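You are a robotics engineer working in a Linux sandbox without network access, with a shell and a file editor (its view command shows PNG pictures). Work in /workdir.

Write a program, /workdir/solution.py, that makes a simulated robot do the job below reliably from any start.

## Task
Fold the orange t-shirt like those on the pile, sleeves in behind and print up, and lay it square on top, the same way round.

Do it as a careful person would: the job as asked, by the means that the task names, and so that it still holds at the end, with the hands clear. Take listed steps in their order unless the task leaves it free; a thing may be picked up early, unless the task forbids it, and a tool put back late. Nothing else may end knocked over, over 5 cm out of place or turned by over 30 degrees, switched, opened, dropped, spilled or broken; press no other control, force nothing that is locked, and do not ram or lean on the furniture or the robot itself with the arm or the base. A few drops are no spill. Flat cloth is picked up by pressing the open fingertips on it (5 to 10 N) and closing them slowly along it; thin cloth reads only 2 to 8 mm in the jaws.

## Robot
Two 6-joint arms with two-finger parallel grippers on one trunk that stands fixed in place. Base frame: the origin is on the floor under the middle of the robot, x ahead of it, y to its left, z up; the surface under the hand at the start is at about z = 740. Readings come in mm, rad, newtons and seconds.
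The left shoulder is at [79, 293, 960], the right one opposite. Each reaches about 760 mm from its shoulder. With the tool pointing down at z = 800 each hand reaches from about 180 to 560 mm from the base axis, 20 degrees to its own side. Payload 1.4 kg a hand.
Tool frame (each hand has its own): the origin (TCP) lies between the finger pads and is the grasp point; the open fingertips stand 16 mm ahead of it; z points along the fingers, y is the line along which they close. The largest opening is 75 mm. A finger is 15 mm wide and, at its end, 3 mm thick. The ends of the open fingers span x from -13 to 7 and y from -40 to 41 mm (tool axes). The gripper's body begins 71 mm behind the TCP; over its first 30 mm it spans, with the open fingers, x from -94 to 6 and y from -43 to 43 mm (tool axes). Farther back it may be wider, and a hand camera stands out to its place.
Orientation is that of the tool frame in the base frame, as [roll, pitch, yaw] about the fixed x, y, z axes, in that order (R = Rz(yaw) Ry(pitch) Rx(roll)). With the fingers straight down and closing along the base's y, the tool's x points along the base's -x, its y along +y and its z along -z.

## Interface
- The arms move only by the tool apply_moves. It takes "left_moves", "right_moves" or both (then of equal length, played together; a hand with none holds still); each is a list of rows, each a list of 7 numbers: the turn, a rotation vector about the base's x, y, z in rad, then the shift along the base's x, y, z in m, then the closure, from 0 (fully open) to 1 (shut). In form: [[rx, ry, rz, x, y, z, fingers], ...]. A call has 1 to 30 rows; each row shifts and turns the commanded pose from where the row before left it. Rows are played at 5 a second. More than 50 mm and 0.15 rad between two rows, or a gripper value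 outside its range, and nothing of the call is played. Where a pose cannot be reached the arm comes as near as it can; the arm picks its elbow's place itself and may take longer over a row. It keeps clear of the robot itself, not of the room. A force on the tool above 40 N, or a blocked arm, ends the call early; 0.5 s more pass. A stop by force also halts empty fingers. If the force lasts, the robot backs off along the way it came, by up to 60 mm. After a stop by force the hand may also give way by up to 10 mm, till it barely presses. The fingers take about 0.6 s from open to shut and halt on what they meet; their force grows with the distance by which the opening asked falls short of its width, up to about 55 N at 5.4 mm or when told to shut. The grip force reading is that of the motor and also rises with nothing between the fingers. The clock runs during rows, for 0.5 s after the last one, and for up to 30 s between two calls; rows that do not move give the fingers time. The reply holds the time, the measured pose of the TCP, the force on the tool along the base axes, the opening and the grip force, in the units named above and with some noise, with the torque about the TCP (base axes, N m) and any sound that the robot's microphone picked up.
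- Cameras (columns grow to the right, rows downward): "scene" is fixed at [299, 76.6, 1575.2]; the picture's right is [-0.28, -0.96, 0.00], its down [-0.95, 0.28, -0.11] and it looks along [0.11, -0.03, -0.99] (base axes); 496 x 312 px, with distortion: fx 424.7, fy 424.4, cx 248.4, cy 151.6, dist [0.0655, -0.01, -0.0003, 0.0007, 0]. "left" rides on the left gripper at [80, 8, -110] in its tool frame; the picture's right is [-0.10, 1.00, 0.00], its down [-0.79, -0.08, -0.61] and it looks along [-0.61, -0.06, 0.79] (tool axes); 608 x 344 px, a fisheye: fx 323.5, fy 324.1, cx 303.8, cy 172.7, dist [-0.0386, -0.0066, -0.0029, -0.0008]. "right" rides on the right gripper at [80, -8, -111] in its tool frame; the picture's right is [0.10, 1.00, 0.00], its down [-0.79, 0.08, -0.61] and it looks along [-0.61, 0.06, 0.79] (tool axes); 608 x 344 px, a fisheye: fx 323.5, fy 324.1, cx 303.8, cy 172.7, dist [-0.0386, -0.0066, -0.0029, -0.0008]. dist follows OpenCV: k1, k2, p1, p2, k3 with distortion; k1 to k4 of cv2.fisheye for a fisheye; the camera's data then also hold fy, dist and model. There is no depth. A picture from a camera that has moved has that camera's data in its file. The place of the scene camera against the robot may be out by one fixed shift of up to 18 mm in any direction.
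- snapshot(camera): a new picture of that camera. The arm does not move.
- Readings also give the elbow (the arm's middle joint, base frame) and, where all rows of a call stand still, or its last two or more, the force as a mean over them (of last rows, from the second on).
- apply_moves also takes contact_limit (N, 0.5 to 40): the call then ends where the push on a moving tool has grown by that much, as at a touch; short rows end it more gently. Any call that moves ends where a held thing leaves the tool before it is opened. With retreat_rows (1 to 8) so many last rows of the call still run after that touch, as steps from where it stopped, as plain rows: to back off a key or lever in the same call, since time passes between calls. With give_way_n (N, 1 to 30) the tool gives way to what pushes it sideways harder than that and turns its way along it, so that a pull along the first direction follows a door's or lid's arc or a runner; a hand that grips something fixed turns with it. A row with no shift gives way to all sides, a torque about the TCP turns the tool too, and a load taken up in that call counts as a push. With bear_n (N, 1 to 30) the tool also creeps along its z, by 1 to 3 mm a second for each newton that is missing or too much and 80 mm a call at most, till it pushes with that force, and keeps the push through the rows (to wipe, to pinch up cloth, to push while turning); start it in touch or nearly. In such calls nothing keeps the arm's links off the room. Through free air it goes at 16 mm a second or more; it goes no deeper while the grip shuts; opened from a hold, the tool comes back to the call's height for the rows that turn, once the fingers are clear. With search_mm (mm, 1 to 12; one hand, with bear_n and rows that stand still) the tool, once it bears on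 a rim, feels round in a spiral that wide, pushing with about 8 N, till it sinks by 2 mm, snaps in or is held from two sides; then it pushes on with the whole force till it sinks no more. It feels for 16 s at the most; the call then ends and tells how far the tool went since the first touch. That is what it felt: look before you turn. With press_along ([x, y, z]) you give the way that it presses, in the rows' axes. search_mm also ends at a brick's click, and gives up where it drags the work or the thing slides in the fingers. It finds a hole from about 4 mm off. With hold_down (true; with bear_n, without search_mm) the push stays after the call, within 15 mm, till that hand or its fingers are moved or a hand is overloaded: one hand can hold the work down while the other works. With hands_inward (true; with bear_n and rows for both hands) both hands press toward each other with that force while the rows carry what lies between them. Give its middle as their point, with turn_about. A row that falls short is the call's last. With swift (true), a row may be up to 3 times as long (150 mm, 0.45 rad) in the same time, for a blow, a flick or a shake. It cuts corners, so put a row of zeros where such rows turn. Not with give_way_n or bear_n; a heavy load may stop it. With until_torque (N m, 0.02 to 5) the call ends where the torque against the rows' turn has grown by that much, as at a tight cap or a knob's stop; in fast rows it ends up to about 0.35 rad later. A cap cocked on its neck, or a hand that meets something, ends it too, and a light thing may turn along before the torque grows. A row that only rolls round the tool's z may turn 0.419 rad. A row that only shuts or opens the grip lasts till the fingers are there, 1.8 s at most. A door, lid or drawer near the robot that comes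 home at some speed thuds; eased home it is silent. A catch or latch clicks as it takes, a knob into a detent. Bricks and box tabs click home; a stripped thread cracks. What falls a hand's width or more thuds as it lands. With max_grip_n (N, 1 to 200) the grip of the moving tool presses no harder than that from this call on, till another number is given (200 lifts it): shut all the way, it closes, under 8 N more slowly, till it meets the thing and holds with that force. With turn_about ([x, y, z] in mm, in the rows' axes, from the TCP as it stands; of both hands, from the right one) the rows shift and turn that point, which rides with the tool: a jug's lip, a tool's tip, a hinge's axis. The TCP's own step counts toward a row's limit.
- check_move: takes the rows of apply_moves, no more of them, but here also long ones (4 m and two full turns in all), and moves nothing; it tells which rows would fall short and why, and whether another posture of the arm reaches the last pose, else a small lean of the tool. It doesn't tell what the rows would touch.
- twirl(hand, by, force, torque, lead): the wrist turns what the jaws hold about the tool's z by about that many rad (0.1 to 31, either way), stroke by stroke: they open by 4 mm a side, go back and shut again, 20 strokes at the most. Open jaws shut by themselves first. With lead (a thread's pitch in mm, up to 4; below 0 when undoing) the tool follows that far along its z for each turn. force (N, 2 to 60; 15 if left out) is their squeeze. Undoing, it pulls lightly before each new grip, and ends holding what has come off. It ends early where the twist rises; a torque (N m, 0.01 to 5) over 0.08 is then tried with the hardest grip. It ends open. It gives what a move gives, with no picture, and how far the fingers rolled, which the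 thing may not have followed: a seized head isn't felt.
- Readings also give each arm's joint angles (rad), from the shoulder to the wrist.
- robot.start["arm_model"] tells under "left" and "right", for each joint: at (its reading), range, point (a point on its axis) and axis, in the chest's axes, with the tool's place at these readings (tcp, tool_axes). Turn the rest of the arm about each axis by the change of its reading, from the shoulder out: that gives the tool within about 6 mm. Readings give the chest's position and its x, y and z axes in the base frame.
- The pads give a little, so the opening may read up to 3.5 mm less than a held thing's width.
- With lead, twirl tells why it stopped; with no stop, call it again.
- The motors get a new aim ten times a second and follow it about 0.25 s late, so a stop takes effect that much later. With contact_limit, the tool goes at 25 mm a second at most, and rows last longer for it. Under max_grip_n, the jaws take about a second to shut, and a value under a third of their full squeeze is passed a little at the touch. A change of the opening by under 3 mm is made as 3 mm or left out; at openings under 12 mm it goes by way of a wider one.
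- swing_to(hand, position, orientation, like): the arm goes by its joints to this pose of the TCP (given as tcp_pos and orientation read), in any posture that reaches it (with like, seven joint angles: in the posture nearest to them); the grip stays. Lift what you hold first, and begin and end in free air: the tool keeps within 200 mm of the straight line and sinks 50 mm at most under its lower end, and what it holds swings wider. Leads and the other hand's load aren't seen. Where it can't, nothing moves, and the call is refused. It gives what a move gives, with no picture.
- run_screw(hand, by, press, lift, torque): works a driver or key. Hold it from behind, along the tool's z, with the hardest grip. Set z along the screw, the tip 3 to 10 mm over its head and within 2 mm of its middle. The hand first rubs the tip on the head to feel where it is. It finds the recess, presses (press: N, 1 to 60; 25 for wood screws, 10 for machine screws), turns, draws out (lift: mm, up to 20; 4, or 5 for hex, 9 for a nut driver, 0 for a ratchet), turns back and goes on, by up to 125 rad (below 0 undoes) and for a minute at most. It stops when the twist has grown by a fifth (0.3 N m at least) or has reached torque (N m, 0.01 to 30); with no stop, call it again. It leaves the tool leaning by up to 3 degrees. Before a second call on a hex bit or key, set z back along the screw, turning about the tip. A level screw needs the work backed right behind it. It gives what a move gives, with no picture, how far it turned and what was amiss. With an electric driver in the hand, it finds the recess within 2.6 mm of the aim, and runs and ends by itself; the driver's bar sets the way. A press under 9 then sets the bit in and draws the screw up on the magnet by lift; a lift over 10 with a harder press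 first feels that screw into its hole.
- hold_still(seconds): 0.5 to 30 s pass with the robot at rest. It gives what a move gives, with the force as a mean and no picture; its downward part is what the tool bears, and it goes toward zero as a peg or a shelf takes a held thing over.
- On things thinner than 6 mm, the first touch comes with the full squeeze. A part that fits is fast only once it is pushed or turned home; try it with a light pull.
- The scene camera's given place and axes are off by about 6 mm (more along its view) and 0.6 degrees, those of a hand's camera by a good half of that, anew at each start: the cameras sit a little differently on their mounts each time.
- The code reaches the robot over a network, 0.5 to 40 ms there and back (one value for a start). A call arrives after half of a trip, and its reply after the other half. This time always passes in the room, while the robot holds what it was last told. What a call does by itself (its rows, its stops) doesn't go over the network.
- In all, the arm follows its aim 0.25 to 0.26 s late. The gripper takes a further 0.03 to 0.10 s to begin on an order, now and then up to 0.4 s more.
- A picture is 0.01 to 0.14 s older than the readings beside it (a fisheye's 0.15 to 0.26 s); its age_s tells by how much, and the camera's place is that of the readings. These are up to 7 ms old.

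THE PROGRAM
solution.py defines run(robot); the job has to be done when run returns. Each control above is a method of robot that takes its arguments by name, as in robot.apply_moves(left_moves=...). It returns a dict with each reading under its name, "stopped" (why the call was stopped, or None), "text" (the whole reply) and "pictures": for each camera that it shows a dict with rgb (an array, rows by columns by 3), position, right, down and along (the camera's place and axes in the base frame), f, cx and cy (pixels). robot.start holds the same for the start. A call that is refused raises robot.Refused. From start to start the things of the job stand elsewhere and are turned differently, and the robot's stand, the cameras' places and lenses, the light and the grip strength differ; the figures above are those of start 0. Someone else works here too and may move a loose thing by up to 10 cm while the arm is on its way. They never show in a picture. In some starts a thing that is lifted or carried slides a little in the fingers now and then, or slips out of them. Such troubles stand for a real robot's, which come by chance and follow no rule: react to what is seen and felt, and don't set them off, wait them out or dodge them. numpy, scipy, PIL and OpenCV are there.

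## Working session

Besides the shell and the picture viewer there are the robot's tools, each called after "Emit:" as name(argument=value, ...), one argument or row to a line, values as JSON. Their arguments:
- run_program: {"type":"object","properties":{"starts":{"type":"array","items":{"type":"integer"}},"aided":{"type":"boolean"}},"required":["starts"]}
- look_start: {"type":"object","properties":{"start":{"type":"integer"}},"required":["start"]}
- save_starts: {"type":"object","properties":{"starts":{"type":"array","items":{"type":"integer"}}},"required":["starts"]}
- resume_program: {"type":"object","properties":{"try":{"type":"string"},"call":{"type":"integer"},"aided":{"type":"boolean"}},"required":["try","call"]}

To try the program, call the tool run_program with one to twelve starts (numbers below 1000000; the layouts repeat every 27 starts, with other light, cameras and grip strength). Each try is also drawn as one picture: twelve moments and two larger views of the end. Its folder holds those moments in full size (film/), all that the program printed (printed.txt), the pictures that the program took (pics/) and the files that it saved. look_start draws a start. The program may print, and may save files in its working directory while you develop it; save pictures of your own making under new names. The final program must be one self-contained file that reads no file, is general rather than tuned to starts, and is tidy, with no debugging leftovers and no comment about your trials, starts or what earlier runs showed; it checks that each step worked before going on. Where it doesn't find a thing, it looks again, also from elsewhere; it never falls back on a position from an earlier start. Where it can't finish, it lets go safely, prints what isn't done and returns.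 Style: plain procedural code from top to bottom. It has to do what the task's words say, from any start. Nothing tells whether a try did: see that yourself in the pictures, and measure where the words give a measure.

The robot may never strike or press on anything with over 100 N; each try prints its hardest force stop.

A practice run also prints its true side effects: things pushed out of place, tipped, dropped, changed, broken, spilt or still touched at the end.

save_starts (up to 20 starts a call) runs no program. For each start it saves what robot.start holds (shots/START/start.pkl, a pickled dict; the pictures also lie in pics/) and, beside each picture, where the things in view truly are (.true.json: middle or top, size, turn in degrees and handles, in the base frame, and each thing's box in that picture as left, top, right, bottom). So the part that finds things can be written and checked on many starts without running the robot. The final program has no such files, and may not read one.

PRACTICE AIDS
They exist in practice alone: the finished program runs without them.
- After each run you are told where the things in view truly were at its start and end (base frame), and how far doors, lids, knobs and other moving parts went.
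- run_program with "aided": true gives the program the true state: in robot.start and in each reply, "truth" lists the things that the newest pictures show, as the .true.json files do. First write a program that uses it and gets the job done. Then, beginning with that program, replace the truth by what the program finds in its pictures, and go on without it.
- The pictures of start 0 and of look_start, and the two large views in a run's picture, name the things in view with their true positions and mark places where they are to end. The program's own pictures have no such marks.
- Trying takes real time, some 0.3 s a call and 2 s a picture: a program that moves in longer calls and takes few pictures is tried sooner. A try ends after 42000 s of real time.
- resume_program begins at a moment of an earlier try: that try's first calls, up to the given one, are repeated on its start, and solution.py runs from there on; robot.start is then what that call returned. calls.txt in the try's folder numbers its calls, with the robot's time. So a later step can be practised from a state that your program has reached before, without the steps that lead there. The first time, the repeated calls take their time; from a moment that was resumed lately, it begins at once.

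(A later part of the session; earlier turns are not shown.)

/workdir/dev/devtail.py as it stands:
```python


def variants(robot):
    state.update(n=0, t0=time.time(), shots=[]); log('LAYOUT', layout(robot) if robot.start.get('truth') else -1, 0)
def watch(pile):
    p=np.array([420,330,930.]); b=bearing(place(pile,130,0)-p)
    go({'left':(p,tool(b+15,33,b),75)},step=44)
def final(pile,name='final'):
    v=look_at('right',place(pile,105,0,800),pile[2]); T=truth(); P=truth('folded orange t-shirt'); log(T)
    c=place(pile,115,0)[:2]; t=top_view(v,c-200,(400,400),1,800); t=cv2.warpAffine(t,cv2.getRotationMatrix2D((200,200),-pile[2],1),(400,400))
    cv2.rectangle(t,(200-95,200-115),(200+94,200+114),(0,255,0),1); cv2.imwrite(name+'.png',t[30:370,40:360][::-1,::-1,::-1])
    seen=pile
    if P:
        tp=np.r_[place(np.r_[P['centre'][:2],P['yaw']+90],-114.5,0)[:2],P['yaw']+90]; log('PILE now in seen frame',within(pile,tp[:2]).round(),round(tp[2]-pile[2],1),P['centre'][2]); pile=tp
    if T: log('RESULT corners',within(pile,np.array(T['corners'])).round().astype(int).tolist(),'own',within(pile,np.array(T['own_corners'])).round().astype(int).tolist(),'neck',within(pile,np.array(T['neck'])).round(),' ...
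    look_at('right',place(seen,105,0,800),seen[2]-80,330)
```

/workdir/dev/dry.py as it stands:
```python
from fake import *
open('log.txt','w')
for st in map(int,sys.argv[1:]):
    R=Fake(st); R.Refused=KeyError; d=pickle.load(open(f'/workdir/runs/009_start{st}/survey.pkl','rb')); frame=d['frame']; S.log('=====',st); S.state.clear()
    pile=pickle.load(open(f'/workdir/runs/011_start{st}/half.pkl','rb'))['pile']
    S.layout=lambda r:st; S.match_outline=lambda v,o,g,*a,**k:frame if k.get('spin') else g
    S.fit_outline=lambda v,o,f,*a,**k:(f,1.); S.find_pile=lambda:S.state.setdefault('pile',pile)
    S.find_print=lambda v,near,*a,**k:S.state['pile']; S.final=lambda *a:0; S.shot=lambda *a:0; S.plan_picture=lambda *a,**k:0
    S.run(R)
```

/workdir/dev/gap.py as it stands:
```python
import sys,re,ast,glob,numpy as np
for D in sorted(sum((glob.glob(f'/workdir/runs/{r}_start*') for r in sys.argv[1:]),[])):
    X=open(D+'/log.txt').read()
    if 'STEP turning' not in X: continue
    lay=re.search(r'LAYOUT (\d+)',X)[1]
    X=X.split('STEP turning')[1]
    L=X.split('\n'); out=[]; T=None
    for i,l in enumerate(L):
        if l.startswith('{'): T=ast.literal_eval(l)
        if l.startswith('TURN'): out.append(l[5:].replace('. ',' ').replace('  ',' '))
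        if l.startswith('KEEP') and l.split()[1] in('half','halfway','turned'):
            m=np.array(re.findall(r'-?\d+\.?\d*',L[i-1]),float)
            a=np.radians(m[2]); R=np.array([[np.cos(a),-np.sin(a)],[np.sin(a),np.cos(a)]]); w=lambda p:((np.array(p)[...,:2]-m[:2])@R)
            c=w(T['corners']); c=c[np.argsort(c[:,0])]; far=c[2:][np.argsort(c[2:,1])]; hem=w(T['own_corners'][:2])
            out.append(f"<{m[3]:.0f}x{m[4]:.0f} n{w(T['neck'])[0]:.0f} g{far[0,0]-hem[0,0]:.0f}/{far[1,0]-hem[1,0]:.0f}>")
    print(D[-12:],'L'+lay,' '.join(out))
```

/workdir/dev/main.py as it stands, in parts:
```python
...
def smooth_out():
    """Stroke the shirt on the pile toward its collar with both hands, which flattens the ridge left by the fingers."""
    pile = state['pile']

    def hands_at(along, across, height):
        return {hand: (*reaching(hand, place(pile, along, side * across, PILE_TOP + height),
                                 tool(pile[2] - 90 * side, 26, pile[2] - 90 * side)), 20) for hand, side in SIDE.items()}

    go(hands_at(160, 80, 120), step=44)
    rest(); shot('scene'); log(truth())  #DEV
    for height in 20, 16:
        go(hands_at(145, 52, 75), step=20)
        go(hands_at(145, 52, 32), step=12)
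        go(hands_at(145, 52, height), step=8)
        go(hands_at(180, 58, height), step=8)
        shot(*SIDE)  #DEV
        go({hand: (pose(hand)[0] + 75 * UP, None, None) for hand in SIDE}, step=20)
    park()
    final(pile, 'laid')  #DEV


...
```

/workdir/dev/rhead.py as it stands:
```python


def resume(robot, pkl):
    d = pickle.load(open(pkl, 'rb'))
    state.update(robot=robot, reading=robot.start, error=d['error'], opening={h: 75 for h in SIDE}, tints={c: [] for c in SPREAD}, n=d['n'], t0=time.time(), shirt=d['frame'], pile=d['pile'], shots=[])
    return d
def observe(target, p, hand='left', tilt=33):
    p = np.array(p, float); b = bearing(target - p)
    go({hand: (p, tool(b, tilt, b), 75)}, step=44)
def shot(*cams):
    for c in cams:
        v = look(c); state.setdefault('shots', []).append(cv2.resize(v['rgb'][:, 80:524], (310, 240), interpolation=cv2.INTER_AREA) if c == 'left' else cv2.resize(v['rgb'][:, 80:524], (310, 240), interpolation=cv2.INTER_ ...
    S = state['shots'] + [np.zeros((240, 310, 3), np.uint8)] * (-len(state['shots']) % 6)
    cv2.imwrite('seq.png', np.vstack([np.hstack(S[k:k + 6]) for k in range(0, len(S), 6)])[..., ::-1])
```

```bash
cd /workdir/dev; grep '??\|=====\|^fetch' /workdir/tmp/dry/log.txt | cut -c1-120; sed -n '/===== 4$/,/===== 6$/p' /workdir/tmp/dry/log.txt | grep -A14 "smooth_out" | cut -c1-170 | head -40
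```

```text
===== 0
fetch -5 [ 450.2 -441.2   -0.5] [  12.9  408.8 -115.9   15. ]
===== 1
fetch -5 [ 454.4 -393.8    7. ] [   1.2  404.9 -112.8   13. ]
===== 3
fetch -5 [ 441.8 -459.6  -12.5] [  27.7  405.6 -129.    25. ]
===== 4
fetch -5 [ 329.8 -305.7  -25. ] [  19.7  412.1 -129.   -25. ]
   ?? limit left [ 496. -104.  858.] q6 75 span 504
   ?? limit left [ 496. -104.  877.] q6 75 span 509
   ?? limit left [ 496. -104.  873.] q6 75 span 508
===== 6
fetch -5 [ 399.2 -478.5   31.4] [  92.9  398.  -135.   -31. ]
   ?? limit left [ 484. -119.  877.] q6 79 span 508
   ?? limit left [ 484. -119.  854.] q6 79 span 506
   ?? limit left [ 484. -119.  873.] q6 79 span 511
===== 7
fetch -5 [ 415.3 -406.2  -10.9] [  24.   404.8 -115.9   15. ]
===== 8
fetch -5 [ 343.3 -430.3   18.9] [ 135.1  374.7 -135.   -31. ]
   ?? limit left [ 461. -119.  858.] q6 78 span 507
   ?? limit left [ 461. -119.  877.] q6 78 span 512
   ?? limit left [ 450. -115.  870.] q6 77 span 506
   ?? limit left [ 461. -119.  854.] q6 78 span 506
   ?? limit left [ 461. -119.  873.] q6 78 span 511
===== 9
fetch -5 [ 426.3 -420.2   17.4] [  37.6  403.1 -106.2   -9. ]
   ?? limit left [477. -59. 858.] q6 60 span 507
   ?? limit left [477. -59. 877.] q6 60 span 513
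   ?? limit left [465. -59. 870.] q6 59 span 504
   ?? limit left [477. -59. 854.] q6 60 span 505
   ?? limit left [477. -59. 873.] q6 60 span 511
===== 10
fetch -5 [ 441.5 -451.3   -7.3] [  21.   407.7 -121.6   19. ]
===== 11
fetch -5 [ 455.1 -360.3  -14.3] [  69.5  414.5 -138.1   35. ]
   ?? limit right [ 501. -148.  877.] q6 111 span 505
   ?? limit right [ 501. -148.  873.] q6 111 span 503
===== 12
fetch -5 [ 501.8 -378.6   -6.4] [  78.   440.4 -138.1   35. ]
   ?? limit right [ 527. -148.  858.] q6 111 span 507
   ?? limit right [ 527. -148.  877.] q6 111 span 513
   ?? limit right [ 517. -153.  870.] q6 111 span 504
   ?? limit right [ 527. -148.  854.] q6 111 span 506
   ?? limit right [ 527. -148.  873.] q6 111 span 512
===== 13
   ?? limit left [196. -55. 836.] q6 84 span 352
   ?? limit left [189. -96. 828.] q6 90 span 372
   ?? limit left [189. -96. 794.] q6 90 span 365
   ?? limit left [189. -96. 778.] q6 90 span 363
   ?? limit left [189. -96. 752.] q6 90 span 361
   ?? limit left [189. -96. 752.] q6 90 span 361
   ?? limit left [189. -96. 752.] q6 90 span 361
   ?? limit left [189. -96. 752.] q6 90 span 361
   ?? limit left [189. -96. 752.] q6 90 span 361
   ?? limit left [189. -96. 752.] q6 90 span 361
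   ?? limit left [189. -96. 745.] q6 90 span 361
   ?? limit left [189. -96. 745.] q6 90 span 361
   ?? limit left [189. -96. 745.] q6 90 span 361
   ?? limit left [189. -96. 745.] q6 90 span 361
   ?? limit left [189. -96. 745.] q6 90 span 361
   ?? limit left [ 192. -100.  745.] q6 90 span 365
   ?? limit left [ 194. -103.  745.] q6 90 span 369
   ?? limit left [ 196. -107.  745.] q6 90 span 374
   ?? limit left [ 199. -110.  745.] q6 90 span 378
fetch -5 [ 377.9 -515.4    8.6] [  33.1  407.  -118.8  -17. ]
   ?? limit left [ 479. -102.  858.] q6 63 span 504
   ?? limit left [ 479. -102.  877.] q6 63 span 510
   ?? limit left [ 468. -101.  870.] q6 63 span 504
   ?? limit left [ 479. -102.  854.] q6 63 span 503
   ?? limit left [ 479. -102.  873.] q6 63 span 509
 c197 smooth_out t=236/8 |l [487 -76 902] e=[0 0 0] re=0 tilt=35 op=20 |r [ 420 -221  902] e=[0 0 0] re=0 tilt=26 op=20
   !! 
None
 c199 smooth_out t=237/8 |l [462 -95 857] e=[0 0 0] re=0 tilt=32 op=20 |r [ 418 -189  857] e=[0 0 0] re=0 tilt=26 op=20
   !! 
 c200 smooth_out t=238/8 |l [462 -95 814] e=[0 0 0] re=0 tilt=30 op=20 |r [ 418 -189  814] e=[0 0 0] re=0 tilt=26 op=20
   !! 
 c201 smooth_out t=239/8 |l [462 -95 802] e=[0 0 0] re=0 tilt=30 op=20 |r [ 418 -189  802] e=[0 0 0] re=0 tilt=26 op=20
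   !! 
 c202 smooth_out t=241/8 |l [ 496 -104  802] e=[0 0 0] re=0 tilt=34 op=20 |r [ 447 -209  802] e=[0 0 0] re=0 tilt=26 op=20
   !! 
   ?? limit left [ 496. -104.  858.] q6 75 span 504
   ?? limit left [ 496. -104.  877.] q6 75 span 509
 c203 smooth_out t=242/8 |l [ 496 -104  877] e=[0 0 0] re=0 tilt=34 op=20 |r [ 447 -209  877] e=[0 0 0] re=0 tilt=26 op=20
   !! 
 c204 smooth_out t=243/9 |l [462 -95 857] e=[0 0 0] re=0 tilt=32 op=20 |r [ 418 -189  857] e=[0 0 0] re=0 tilt=26 op=20
   !! 
 c205 smooth_out t=244/9 |l [462 -95 814] e=[0 0 0] re=0 tilt=30 op=20 |r [ 418 -189  814] e=[0 0 0] re=0 tilt=26 op=20
   !! 
 c206 smooth_out t=245/9 |l [462 -95 798] e=[0 0 0] re=0 tilt=30 op=20 |r [ 418 -189  798] e=[0 0 0] re=0 tilt=26 op=20
   !! 
 c207 smooth_out t=247/9 |l [ 496 -104  798] e=[0 0 0] re=0 tilt=34 op=20 |r [ 447 -209  798] e=[0 0 0] re=0 tilt=26 op=20
   !! 
   ?? limit left [ 496. -104.  873.] q6 75 span 508
 c208 smooth_out t=248/9 |l [ 496 -104  873] e=[0 0 0] re=0 tilt=34 op=20 |r [ 447 -209  873] e=[0 0 0] re=0 tilt=26 op=20
   !! 
 c209 park t=253/9 |l [280 440 930] e=[0 0 0] re=0 tilt=0 op=75 |r [ 280 -440  930] e=[0 0 0] re=0 tilt=0 op=75
   !! 
STEP putting the pile back
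PILE error 0 195 -0.0
 c210 shove t=256/9 |r [464  -6 870] e=[0 0 0] re=0 tilt=12 op=75
   !! 
 c211 shove t=257/9 |r [464  -6 780] e=[0 0 0] re=0 tilt=7 op=75
   !! 
 c212 shove t=257/9 |r [464  -6 755] e=[0 0 0] re=0 tilt=7 op=75
   !! 
 c213 touch_down t=259/9 |r [464  -6 745] e=[  0   0 -10] re=0 tilt=7 op=75
   !! 
 c214 touch_down t=260/9 |r [464  -6 745] e=[0 0 0] re=0 tilt=7 op=75
```

```bash
cd /workdir/dev; sed -i 's/        go({hand: (pose(hand)\[0\] + 75 \* UP, None, None) for hand in SIDE}, step=20)/        go(hands_at(168, 56, 85), step=20)/' main.py; grep -n "168, 56" main.py; sh mk.sh core.py grasp.py main.py devtail.py rhead.py; python3 dry.py 4 9 12 2>&1 | tail -20; grep -c '??' /workdir/tmp/dry/log.txt
```

```text
314:        go(hands_at(168, 56, 85), step=20)
The shirt lies folded on the pile.
The shirt lies folded on the pile.
The shirt lies folded on the pile.
0
```

Emit:
run_program(
  starts=[432,433,435,436,438,439,440,441,442,443,444,607],
  aided=true,
)

```text
start 432: the program ran to its end; ended at 331 s after 270 calls; force stops 0; side effects: none; picture: runs/049_start432/film.png
truly, at the start (base frame, mm): orange t-shirt middle [529.0, -1.0, 742.0], its own corners (two of the hem, then the upper outer ends) [[313.0, -188.0, 742.0], [284.0, 144.0, 742.0], [621.0, 260.0, 743.0], [666.0, -243.0, 743.0]], the middle of its top edge [731.0, 17.0, 742.0], 100% lying open; folded orange t-shirt middle [452.0, -438.0, 771.0], turned -90.0 degrees; folded orange t-shirt middle [462.0, -435.0, 750.0], turned -93.0 degrees
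truly, at the end (base frame, mm): orange t-shirt middle [426.0, -440.0, 794.0], its own corners (two of the hem, then the upper outer ends) [[530.0, -371.0, 788.0], [522.0, -519.0, 787.0], [421.0, -411.0, 787.0], [422.0, -461.0, 792.0]], the middle of its top edge [529.0, -445.0, 788.0], 27% lying open; folded orange t-shirt middle [441.0, -436.0, 771.0], turned -91.0 degrees; folded orange t-shirt middle [450.0, -439.0, 750.0], turned -93.0 degrees
The shirt lies folded on the pile.

start 433: the program ran to its end; ended at 322 s after 267 calls; force stops 0; side effects: none; picture: runs/049_start433/film.png
truly, at the start (base frame, mm): orange t-shirt middle [456.0, -15.0, 742.0], its own corners (two of the hem, then the upper outer ends) [[227.0, -185.0, 742.0], [222.0, 148.0, 742.0], [567.0, 239.0, 743.0], [575.0, -265.0, 743.0]], the middle of its top edge [659.0, -12.0, 742.0], 100% lying open; folded orange t-shirt middle [452.0, -388.0, 771.0], turned -83.0 degrees; folded orange t-shirt middle [464.0, -379.0, 750.0], turned -86.0 degrees
truly, at the end (base frame, mm): orange t-shirt middle [430.0, -388.0, 794.0], its own corners (two of the hem, then the upper outer ends) [[520.0, -299.0, 788.0], [511.0, -456.0, 786.0], [437.0, -348.0, 787.0], [430.0, -419.0, 791.0]], the middle of its top edge [536.0, -363.0, 790.0], 28% lying open; folded orange t-shirt middle [438.0, -392.0, 771.0], turned -85.0 degrees; folded orange t-shirt middle [450.0, -388.0, 750.0], turned -86.0 degrees
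The shirt lies folded on the pile.

start 435: the program ran to its end; ended at 436 s after 367 calls; force stops 0; side effects: none; picture: runs/049_start435/film.png
truly, at the start (base frame, mm): orange t-shirt middle [475.0, -42.0, 742.0], its own corners (two of the hem, then the upper outer ends) [[223.0, -175.0, 742.0], [268.0, 155.0, 742.0], [623.0, 193.0, 743.0], [554.0, -307.0, 743.0]], the middle of its top edge [676.0, -69.0, 742.0], 100% lying open; folded orange t-shirt middle [448.0, -455.0, 771.0], turned -102.0 degrees; folded orange t-shirt middle [458.0, -456.0, 750.0], turned -105.0 degrees
truly, at the end (base frame, mm): orange t-shirt middle [441.0, -454.0, 797.0], its own corners (two of the hem, then the upper outer ends) [[567.0, -444.0, 786.0], [474.0, -549.0, 788.0], [498.0, -442.0, 793.0], [423.0, -485.0, 796.0]], the middle of its top edge [513.0, -498.0, 787.0], 26% lying open; folded orange t-shirt middle [439.0, -456.0, 771.0], turned -102.0 degrees; folded orange t-shirt middle [447.0, -461.0, 750.0], turned -104.0 degrees
Trouble in laying the shirt on the pile: a move was stopped (stopped in row 2 (right hand): the arm was blocked; the commanded pose is now the measured one)
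Trouble in laying the shirt on the pile: a move was stopped (stopped in row 3 (left hand): the arm was blocked (hand on the other arm); the commanded pose is now the measured one)
Trouble in laying the shirt on the pile: the shirt was not found
Trouble in putting the pile back: the pile was not found
Not done: laying the shirt on the pile, smoothing the shirt, leaving the shirt square on the pile

start 436: the program ran to its end; ended at 369 s after 311 calls; force stops 0; side effects: none; picture: runs/049_start436/film.png
truly, at the start (base frame, mm): orange t-shirt middle [440.0, 63.0, 742.0], its own corners (two of the hem, then the upper outer ends) [[203.0, -96.0, 742.0], [214.0, 236.0, 742.0], [563.0, 311.0, 743.0], [547.0, -193.0, 743.0]], the middle of its top edge [643.0, 56.0, 742.0], 100% lying open; folded orange t-shirt middle [333.0, -307.0, 771.0], turned -114.0 degrees; folded orange t-shirt middle [342.0, -303.0, 750.0], turned -117.0 degrees
truly, at the end (base frame, mm): orange t-shirt middle [339.0, -309.0, 794.0], its own corners (two of the hem, then the upper outer ends) [[432.0, -331.0, 786.0], [356.0, -427.0, 788.0], [360.0, -280.0, 787.0], [318.0, -344.0, 790.0]], the middle of its top edge [409.0, -390.0, 785.0], 28% lying open; folded orange t-shirt middle [327.0, -310.0, 771.0], turned -119.0 degrees; folded orange t-shirt middle [333.0, -311.0, 750.0], turned -119.0 degrees
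The shirt lies folded on the pile.

start 438: the program ran to its end; ended at 391 s after 315 calls; force stops 0; side effects: none; picture: runs/049_start438/film.png
truly, at the start (base frame, mm): orange t-shirt middle [473.0, 43.0, 742.0], its own corners (two of the hem, then the upper outer ends) [[268.0, -156.0, 742.0], [220.0, 174.0, 742.0], [550.0, 309.0, 743.0], [624.0, -190.0, 743.0]], the middle of its top edge [674.0, 73.0, 742.0], 100% lying open; folded orange t-shirt middle [395.0, -462.0, 771.0], turned -58.0 degrees; folded orange t-shirt middle [401.0, -457.0, 750.0], turned -61.0 degrees
truly, at the end (base frame, mm): orange t-shirt middle [391.0, -456.0, 793.0], its own corners (two of the hem, then the upper outer ends) [[455.0, -358.0, 777.0], [512.0, -492.0, 788.0], [386.0, -414.0, 787.0], [411.0, -483.0, 790.0]], the middle of its top edge [487.0, -409.0, 785.0], 27% lying open; folded orange t-shirt middle [389.0, -477.0, 771.0], turned -56.0 degrees; folded orange t-shirt middle [390.0, -465.0, 750.0], turned -61.0 degrees
The shirt lies folded on the pile.

start 439: the program ran to its end; ended at 331 s after 269 calls; force stops 0; side effects: none; picture: runs/049_start439/film.png
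truly, at the start (base frame, mm): orange t-shirt middle [524.0, 19.0, 742.0], its own corners (two of the hem, then the upper outer ends) [[275.0, -120.0, 742.0], [313.0, 211.0, 742.0], [667.0, 257.0, 743.0], [610.0, -244.0, 743.0]], the middle of its top edge [726.0, -3.0, 742.0], 100% lying open; folded orange t-shirt middle [420.0, -398.0, 771.0], turned -101.0 degrees; folded orange t-shirt middle [430.0, -400.0, 750.0], turned -103.0 degrees
truly, at the end (base frame, mm): orange t-shirt middle [400.0, -407.0, 794.0], its own corners (two of the hem, then the upper outer ends) [[494.0, -372.0, 788.0], [461.0, -494.0, 788.0], [418.0, -384.0, 787.0], [401.0, -434.0, 791.0]], the middle of its top edge [514.0, -421.0, 782.0], 29% lying open; folded orange t-shirt middle [402.0, -400.0, 771.0], turned -103.0 degrees; folded orange t-shirt middle [410.0, -408.0, 750.0], turned -104.0 degrees
The shirt lies folded on the pile.

start 440: the program ran to its end; ended at 368 s after 300 calls; force stops 1, the hardest at 40 N; side effects: none; picture: runs/049_start440/film.png
truly, at the start (base frame, mm): orange t-shirt middle [449.0, 44.0, 742.0], its own corners (two of the hem, then the upper outer ends) [[194.0, -84.0, 742.0], [246.0, 245.0, 742.0], [602.0, 276.0, 743.0], [523.0, -223.0, 743.0]], the middle of its top edge [649.0, 13.0, 742.0], 100% lying open; folded orange t-shirt middle [354.0, -437.0, 771.0], turned -69.0 degrees; folded orange t-shirt middle [362.0, -428.0, 750.0], turned -72.0 degrees
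truly, at the end (base frame, mm): orange t-shirt middle [338.0, -443.0, 793.0], its own corners (two of the hem, then the upper outer ends) [[421.0, -326.0, 788.0], [439.0, -501.0, 791.0], [337.0, -413.0, 790.0], [351.0, -466.0, 791.0]], the middle of its top edge [442.0, -423.0, 786.0], 29% lying open; folded orange t-shirt middle [349.0, -448.0, 771.0], turned -72.0 degrees; folded orange t-shirt middle [355.0, -437.0, 750.0], turned -74.0 degrees
The shirt lies folded on the pile.

start 441: the program ran to its end; ended at 322 s after 267 calls; force stops 0; side effects: none; picture: runs/049_start441/film.png
truly, at the start (base frame, mm): orange t-shirt middle [486.0, 3.0, 742.0], its own corners (two of the hem, then the upper outer ends) [[311.0, -223.0, 742.0], [217.0, 97.0, 742.0], [524.0, 277.0, 743.0], [668.0, -207.0, 743.0]], the middle of its top edge [680.0, 60.0, 742.0], 100% lying open; folded orange t-shirt middle [433.0, -415.0, 771.0], turned -73.0 degrees; folded orange t-shirt middle [442.0, -404.0, 750.0], turned -76.0 degrees
truly, at the end (base frame, mm): orange t-shirt middle [410.0, -430.0, 793.0], its own corners (two of the hem, then the upper outer ends) [[491.0, -329.0, 779.0], [530.0, -468.0, 786.0], [408.0, -409.0, 786.0], [391.0, -435.0, 795.0]], the middle of its top edge [507.0, -396.0, 788.0], 30% lying open; folded orange t-shirt middle [408.0, -439.0, 771.0], turned -78.0 degrees; folded orange t-shirt middle [417.0, -428.0, 750.0], turned -76.0 degrees
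The shirt lies folded on the pile.

start 442: the program ran to its end; ended at 323 s after 259 calls; force stops 0; side effects: none; picture: runs/049_start442/film.png
truly, at the start (base frame, mm): orange t-shirt middle [513.0, 11.0, 742.0], its own corners (two of the hem, then the upper outer ends) [[337.0, -213.0, 742.0], [244.0, 107.0, 742.0], [553.0, 285.0, 743.0], [693.0, -200.0, 743.0]], the middle of its top edge [708.0, 67.0, 742.0], 100% lying open; folded orange t-shirt middle [451.0, -448.0, 771.0], turned -98.0 degrees; folded orange t-shirt middle [461.0, -451.0, 750.0], turned -101.0 degrees
truly, at the end (base frame, mm): orange t-shirt middle [427.0, -446.0, 794.0], its own corners (two of the hem, then the upper outer ends) [[519.0, -443.0, 791.0], [521.0, -527.0, 793.0], [452.0, -408.0, 791.0], [419.0, -484.0, 790.0]], the middle of its top edge [528.0, -443.0, 792.0], 28% lying open; folded orange t-shirt middle [435.0, -447.0, 771.0], turned -99.0 degrees; folded orange t-shirt middle [443.0, -455.0, 750.0], turned -100.0 degrees
The shirt lies folded on the pile.

start 443: the program ran to its end; ended at 317 s after 255 calls; force stops 0; side effects: none; picture: runs/049_start443/film.png
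truly, at the start (base frame, mm): orange t-shirt middle [453.0, 130.0, 742.0], its own corners (two of the hem, then the upper outer ends) [[197.0, 4.0, 742.0], [252.0, 333.0, 742.0], [608.0, 360.0, 743.0], [524.0, -138.0, 743.0]], the middle of its top edge [653.0, 96.0, 742.0], 100% lying open; folded orange t-shirt middle [461.0, -357.0, 771.0], turned -104.0 degrees; folded orange t-shirt middle [470.0, -357.0, 750.0], turned -107.0 degrees
truly, at the end (base frame, mm): orange t-shirt middle [436.0, -360.0, 795.0], its own corners (two of the hem, then the upper outer ends) [[552.0, -314.0, 789.0], [507.0, -449.0, 787.0], [446.0, -330.0, 786.0], [423.0, -389.0, 795.0]], the middle of its top edge [541.0, -379.0, 790.0], 28% lying open; folded orange t-shirt middle [452.0, -353.0, 771.0], turned -105.0 degrees; folded orange t-shirt middle [460.0, -359.0, 750.0], turned -107.0 degrees
The shirt lies folded on the pile.

start 444: the program ran to its end; ended at 325 s after 268 calls; force stops 0; side effects: none; picture: runs/049_start444/film.png
truly, at the start (base frame, mm): orange t-shirt middle [496.0, 42.0, 742.0], its own corners (two of the hem, then the upper outer ends) [[235.0, -74.0, 742.0], [303.0, 252.0, 742.0], [660.0, 266.0, 743.0], [557.0, -229.0, 743.0]], the middle of its top edge [695.0, 1.0, 742.0], 100% lying open; folded orange t-shirt middle [501.0, -375.0, 771.0], turned -96.0 degrees; folded orange t-shirt middle [511.0, -378.0, 750.0], turned -99.0 degrees
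truly, at the end (base frame, mm): orange t-shirt middle [477.0, -382.0, 795.0], its own corners (two of the hem, then the upper outer ends) [[563.0, -332.0, 787.0], [539.0, -455.0, 786.0], [513.0, -344.0, 795.0], [481.0, -427.0, 793.0]], the middle of its top edge [594.0, -380.0, 783.0], 28% lying open; folded orange t-shirt middle [493.0, -375.0, 771.0], turned -96.0 degrees; folded orange t-shirt middle [502.0, -382.0, 750.0], turned -98.0 degrees
The shirt lies folded on the pile.

start 607: the program ran to its end; ended at 333 s after 271 calls; force stops 0; side effects: none; picture: runs/049_start607/film.png
truly, at the start (base frame, mm): orange t-shirt middle [438.0, -129.0, 742.0], its own corners (two of the hem, then the upper outer ends) [[251.0, -344.0, 742.0], [175.0, -19.0, 742.0], [492.0, 143.0, 743.0], [607.0, -348.0, 743.0]], the middle of its top edge [635.0, -82.0, 742.0], 100% lying open; folded orange t-shirt middle [382.0, -509.0, 771.0], turned -82.0 degrees; folded orange t-shirt middle [394.0, -499.0, 750.0], turned -85.0 degrees
truly, at the end (base frame, mm): orange t-shirt middle [343.0, -513.0, 794.0], its own corners (two of the hem, then the upper outer ends) [[427.0, -427.0, 787.0], [461.0, -588.0, 788.0], [343.0, -483.0, 787.0], [322.0, -529.0, 792.0]], the middle of its top edge [444.0, -491.0, 789.0], 29% lying open; folded orange t-shirt middle [368.0, -514.0, 771.0], turned -86.0 degrees; folded orange t-shirt middle [379.0, -511.0, 750.0], turned -87.0 degrees
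The shirt lies folded on the pile.
```

```bash
cd /workdir/dev; cat sheet.py; S="432 433 435 436 438 439 440 441 442 443 444 607"; for s in $S; do echo "== $s"; grep -h "held .*\[\|^RESULT\|TROUBLE\|stopped in" ../runs/049_start$s/log.txt | cut -c1-190; done
```

```text
import sys,glob,os
from PIL import Image, ImageDraw
# sheet.py run height 'name[:x0,y0,x1,y1];...' starts...
run=sys.argv[1]; H=int(sys.argv[2]); specs=sys.argv[3].split(';'); tiles=[]
for st in sys.argv[4:]:
    D=glob.glob(f'/workdir/runs/{run}_start{st}')+glob.glob(f'/workdir/runs/{run}_start{st}_*'); row=[]
    for sp in specs:
        nm,*b=sp.split(':'); f=f'{D[0]}/{nm}.png'
        if not os.path.exists(f): continue
        i=Image.open(f).convert('RGB')
        if b: i=i.crop([int(x) for x in b[0].split(',')])
        i=i.resize((int(i.width*H/i.height),H),Image.LANCZOS); ImageDraw.Draw(i).text((3,3),f'{st} {nm}',fill=(255,255,0)); row.append(i)
    if row: tiles.append(row)
w=max(sum(i.width for i in r) for r in tiles); per=min(len(tiles),max(1,1800//w)); W=Image.new('RGB',(w*per,H*((len(tiles)+per-1)//per)))
for k,r in enumerate(tiles):
    x=w*(k%per)
    for i in r: W.paste(i,(x,H*(k//per))); x+=i.width
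W.save('/workdir/tmp/m.png')
== 432
   held left [ 72. -27.] 8.8
   held right [66. 26.] 7.5
RESULT corners [[10, 90], [5, -99], [208, -96], [211, 82]] own [[201, 66], [197, -80], [93, 24], [96, -26]] neck [203.  -6.] top 818.0
RESULT corners [[3, -99], [209, -96], [212, 82], [10, 90]] own [[202, 67], [197, -82], [94, 25], [96, -25]] neck [203.  -7.] top 817.0
== 433
   held left [ 65. -29.] 6.7
   held right [69. 20.] 5.8
RESULT corners [[7, 94], [27, -92], [207, -89], [206, 106]] own [[204, 87], [183, -69], [118, 44], [105, -25]] neck [214.  23.] top 821.0
RESULT corners [[6, 94], [23, -93], [207, -89], [207, 103]] own [[204, 85], [182, -70], [117, 44], [104, -26]] neck [215.  20.] top 818.0
== 435
   held left [ 68. -28.] 7.8
   held right [64. 27.] 5.1
   held left [ 69. -29.] 7.8
   held right [73. 27.] 5.8
   !! stopped in row 5 (right hand): the arm was blocked; the commanded pose is now the measured one
   !! stopped in row 2 (right hand): the arm was blocked; the commanded pose is now the measured one
TROUBLE a move was stopped (stopped in row 2 (right hand): the arm was blocked; the commanded pose is now the measured one)
   held left [ 55. -32.] 7.5
   held right [52. 26.] 6.1
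   !! stopped in row 3 (left hand): the arm was blocked (hand on the other arm); the commanded pose is now the measured one
TROUBLE a move was stopped (stopped in row 3 (left hand): the arm was blocked (hand on the other arm); the commanded pose is now the measured one)
TROUBLE the shirt was not found
TROUBLE the pile was not found
RESULT corners [[2, -57], [176, -112], [246, 54], [76, 106]] own [[237, 38], [168, -84], [169, 26], [105, -32]] neck [196. -26.] top 836.0
== 436
   held left [ 66. -30.] 2.9
   held right [67. 22.] 7.5
   held left [ 71. -28.] 8.4
   held right [69. 21.] 7.5
RESULT corners [[14, -59], [199, -106], [243, 73], [64, 121]] own [[217, 33], [198, -87], [128, 42], [123, -34]] neck [224. -26.] top 825.0
RESULT corners [[9, -56], [197, -108], [242, 74], [68, 115]] own [[217, 33], [197, -88], [129, 42], [123, -34]] neck [225. -30.] top 821.0
== 438
   held left [ 67. -28.] 8.2
   held right [65. 27.] 8.3
RESULT corners [[21, -58], [212, -95], [237, 100], [62, 127]] own [[237, 62], [209, -80], [148, 54], [130, -17]] neck [234.   3.] top 817.0
RESULT corners [[64, 116], [16, -58], [212, -97], [247, 80]] own [[236, 62], [208, -81], [147, 54], [129, -17]] neck [234.   2.] top 821.0
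== 439
   held left [ 69. -28.] 6.6
   held right [67. 27.] 8.2
RESULT corners [[15, 81], [21, -106], [230, -88], [207, 91]] own [[197, 49], [193, -78], [125, 19], [121, -33]] neck [229.   5.] top 814.0
RESULT corners [[21, -106], [229, -88], [208, 90], [16, 83]] own [[198, 48], [193, -78], [126, 19], [121, -33]] neck [228.   5.] top 814.0
== 440
   !! stopped in row 3 (left hand): the force on the tool passed its limit at 40 N (the readings are from after the stop); the commanded pose is now the measured one
   held left [ 73. -30.] 4.1
   held right [65. 31.] 3.7
   held left [ 83. -28.] 8.5
   held right [78. 26.] 8.5
RESULT corners [[3, -71], [203, -91], [218, 112], [20, 114]] own [[217, 93], [184, -78], [112, 38], [110, -16]] neck [207.  -4.] top 822.0
RESULT corners [[22, 110], [4, -74], [203, -92], [220, 111]] own [[221, 94], [184, -78], [114, 37], [111, -18]] neck [211.  -5.] top 821.0
== 441
   held left [ 68. -29.] 7.0
   held right [66. 26.] 7.0
RESULT corners [[34, -93], [237, -83], [223, 114], [17, 95]] own [[218, 90], [227, -53], [121, 29], [100, 8]] neck [220.  24.] top 817.0
RESULT corners [[17, 94], [32, -94], [237, -83], [223, 113]] own [[219, 90], [228, -54], [121, 29], [99, 7]] neck [220.  21.] top 819.0
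== 442
   held left [ 69. -31.] 7.0
   held right [67. 23.] 7.5
RESULT corners [[14, 89], [17, -89], [213, -102], [204, 99]] own [[197, 18], [212, -63], [125, 41], [105, -39]] neck [204.  22.] top 818.0
RESULT corners [[13, -89], [212, -104], [206, 94], [13, 90]] own [[197, 17], [212, -66], [125, 41], [104, -39]] neck [206.  18.] top 815.0
== 443
   held left [ 70. -31.] 6.0
   held right [70. 20.] 7.7
RESULT corners [[15, 82], [13, -107], [206, -101], [203, 88]] own [[201, 64], [193, -79], [103, 21], [96, -41]] neck [208.  -1.] top 822.0
RESULT corners [[12, -108], [207, -101], [203, 87], [14, 83]] own [[201, 64], [192, -78], [103, 21], [96, -42]] neck [207.  -2.] top 819.0
== 444
   held left [ 69. -29.] 7.2
   held right [67. 25.] 8.4
RESULT corners [[10, 78], [7, -99], [210, -87], [211, 85]] own [[179, 51], [169, -74], [131, 33], [109, -53]] neck [216.   6.] top 820.0
RESULT corners [[5, -100], [209, -87], [210, 84], [10, 78]] own [[180, 50], [169, -75], [131, 33], [108, -53]] neck [215.   6.] top 819.0
== 607
   held left [ 70. -30.] 7.8
   held right [62. 25.] 6.8
RESULT corners [[7, -98], [204, -98], [188, 100], [-5, 92]] own [[179, 85], [201, -79], [92, 33], [69, -10]] neck [192.  18.] top 815.0
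RESULT corners [[-8, 90], [5, -98], [206, -97], [188, 98]] own [[179, 83], [202, -80], [92, 33], [68, -12]] neck [192.  18.] top 816.0
```

```bash
cd /workdir/dev; python3 sheet.py 049 225 'turned:0,0,400,400;trial;laid;final' 432 433 435 436 438 439 440 441 442 443 444 607; python3 gap.py 049
```

```text
049_start432 L0 <204x193 n214 g17/28> [ 57 244  0.] -177 <219x183 n221 g25/28> [131 80  0.] -94 <221x190 n226 g21/27> [ 1 -19  0.] -10 <220x187 n224 g21/27>
049_start433 L1 <207x192 n218 g26/44> [ 66 256  0.] -173 <217x188 n220 g28/41> [118 67  0.] -84 <227x191 n229 g27/41> [ -3 -13  0.] 3 <230x191 n229 g27/41>
049_start435 L3 <203x192 n214 g17/17> [ 54 285  0.] -162 <208x185 n216 g17/16> [133 62  0.] -75 <220x187 n218 g17/16> [ -1 -10  0.] 7 <219x187 n217 g17/16> <197x192 n201 g7/8>
049_start436 L4 <207x200 n215 g30/26> [ 78 182  0.] -166 <216x189 n219 g28/22> [121 68  0.] -79 <221x190 n226 g27/20> [-9 -1 0.] 5 <223x189 n225 g27/20>
049_start438 L6 <203x195 n208 g9/17> [ 50 189  0.] 178 <208x192 n216 g9/17> [128 79  0.] 90 <211x190 n211 g9/16> [-4 18 0.] -6 <210x190 n210 g8/17>
049_start439 L7 <209x190 n225 g27/46> [ 58 228  0.] -162 <224x187 n221 g30/47> [130 82  0.] -87 <224x193 n220 g30/44> [ 7 -17  0.] -10 <225x192 n218 g31/43>
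049_start440 L8 <207x204 n218 g16/40> [ 77 212  0.] -163 <220x192 n224 g18/39> [125 82  0.] -90 <227x195 n228 g19/38> [ 0 -17  0.] -5 <227x194 n227 g19/38>
049_start441 L9 <199x201 n211 g1/-1> [ 44 215  0.] 170 <207x197 n206 g-1/-2> [124 83  0.] 92 <206x197 n199 g-3/-2> [-7 18 0.] -3 <207x198 n199 g-3/-2>
049_start442 L10 <203x184 n227 g21/10> [ 49 222  0.] 173 <217x188 n217 g20/11> [131 77  0.] 84 <222x187 n210 g21/11> [-2 28 0.] 5 <222x186 n208 g21/11>
049_start443 L11 <202x195 n216 g18/28> [ 66 127  0.] -160 <213x186 n213 g17/24> [121 68  0.] -74 <221x186 n216 g17/21> [-7 -3 0.] 3 <220x187 n215 g17/21>
049_start444 L12 <215x178 n217 g34/50> [ 47 200  0.] -158 <218x177 n227 g38/49> [128 70  0.] -77 <227x182 n234 g39/49> [ 8 -10  0.] -3 <226x181 n232 g39/49>
049_start607 L13 <206x203 n225 g21/24> [ 93 338  0.] 178 <213x194 n213 g18/24> [123 80  0.] 89 <216x196 n205 g17/20> [ 2 14 0.] -3 <217x195 n205 g17/19>
```

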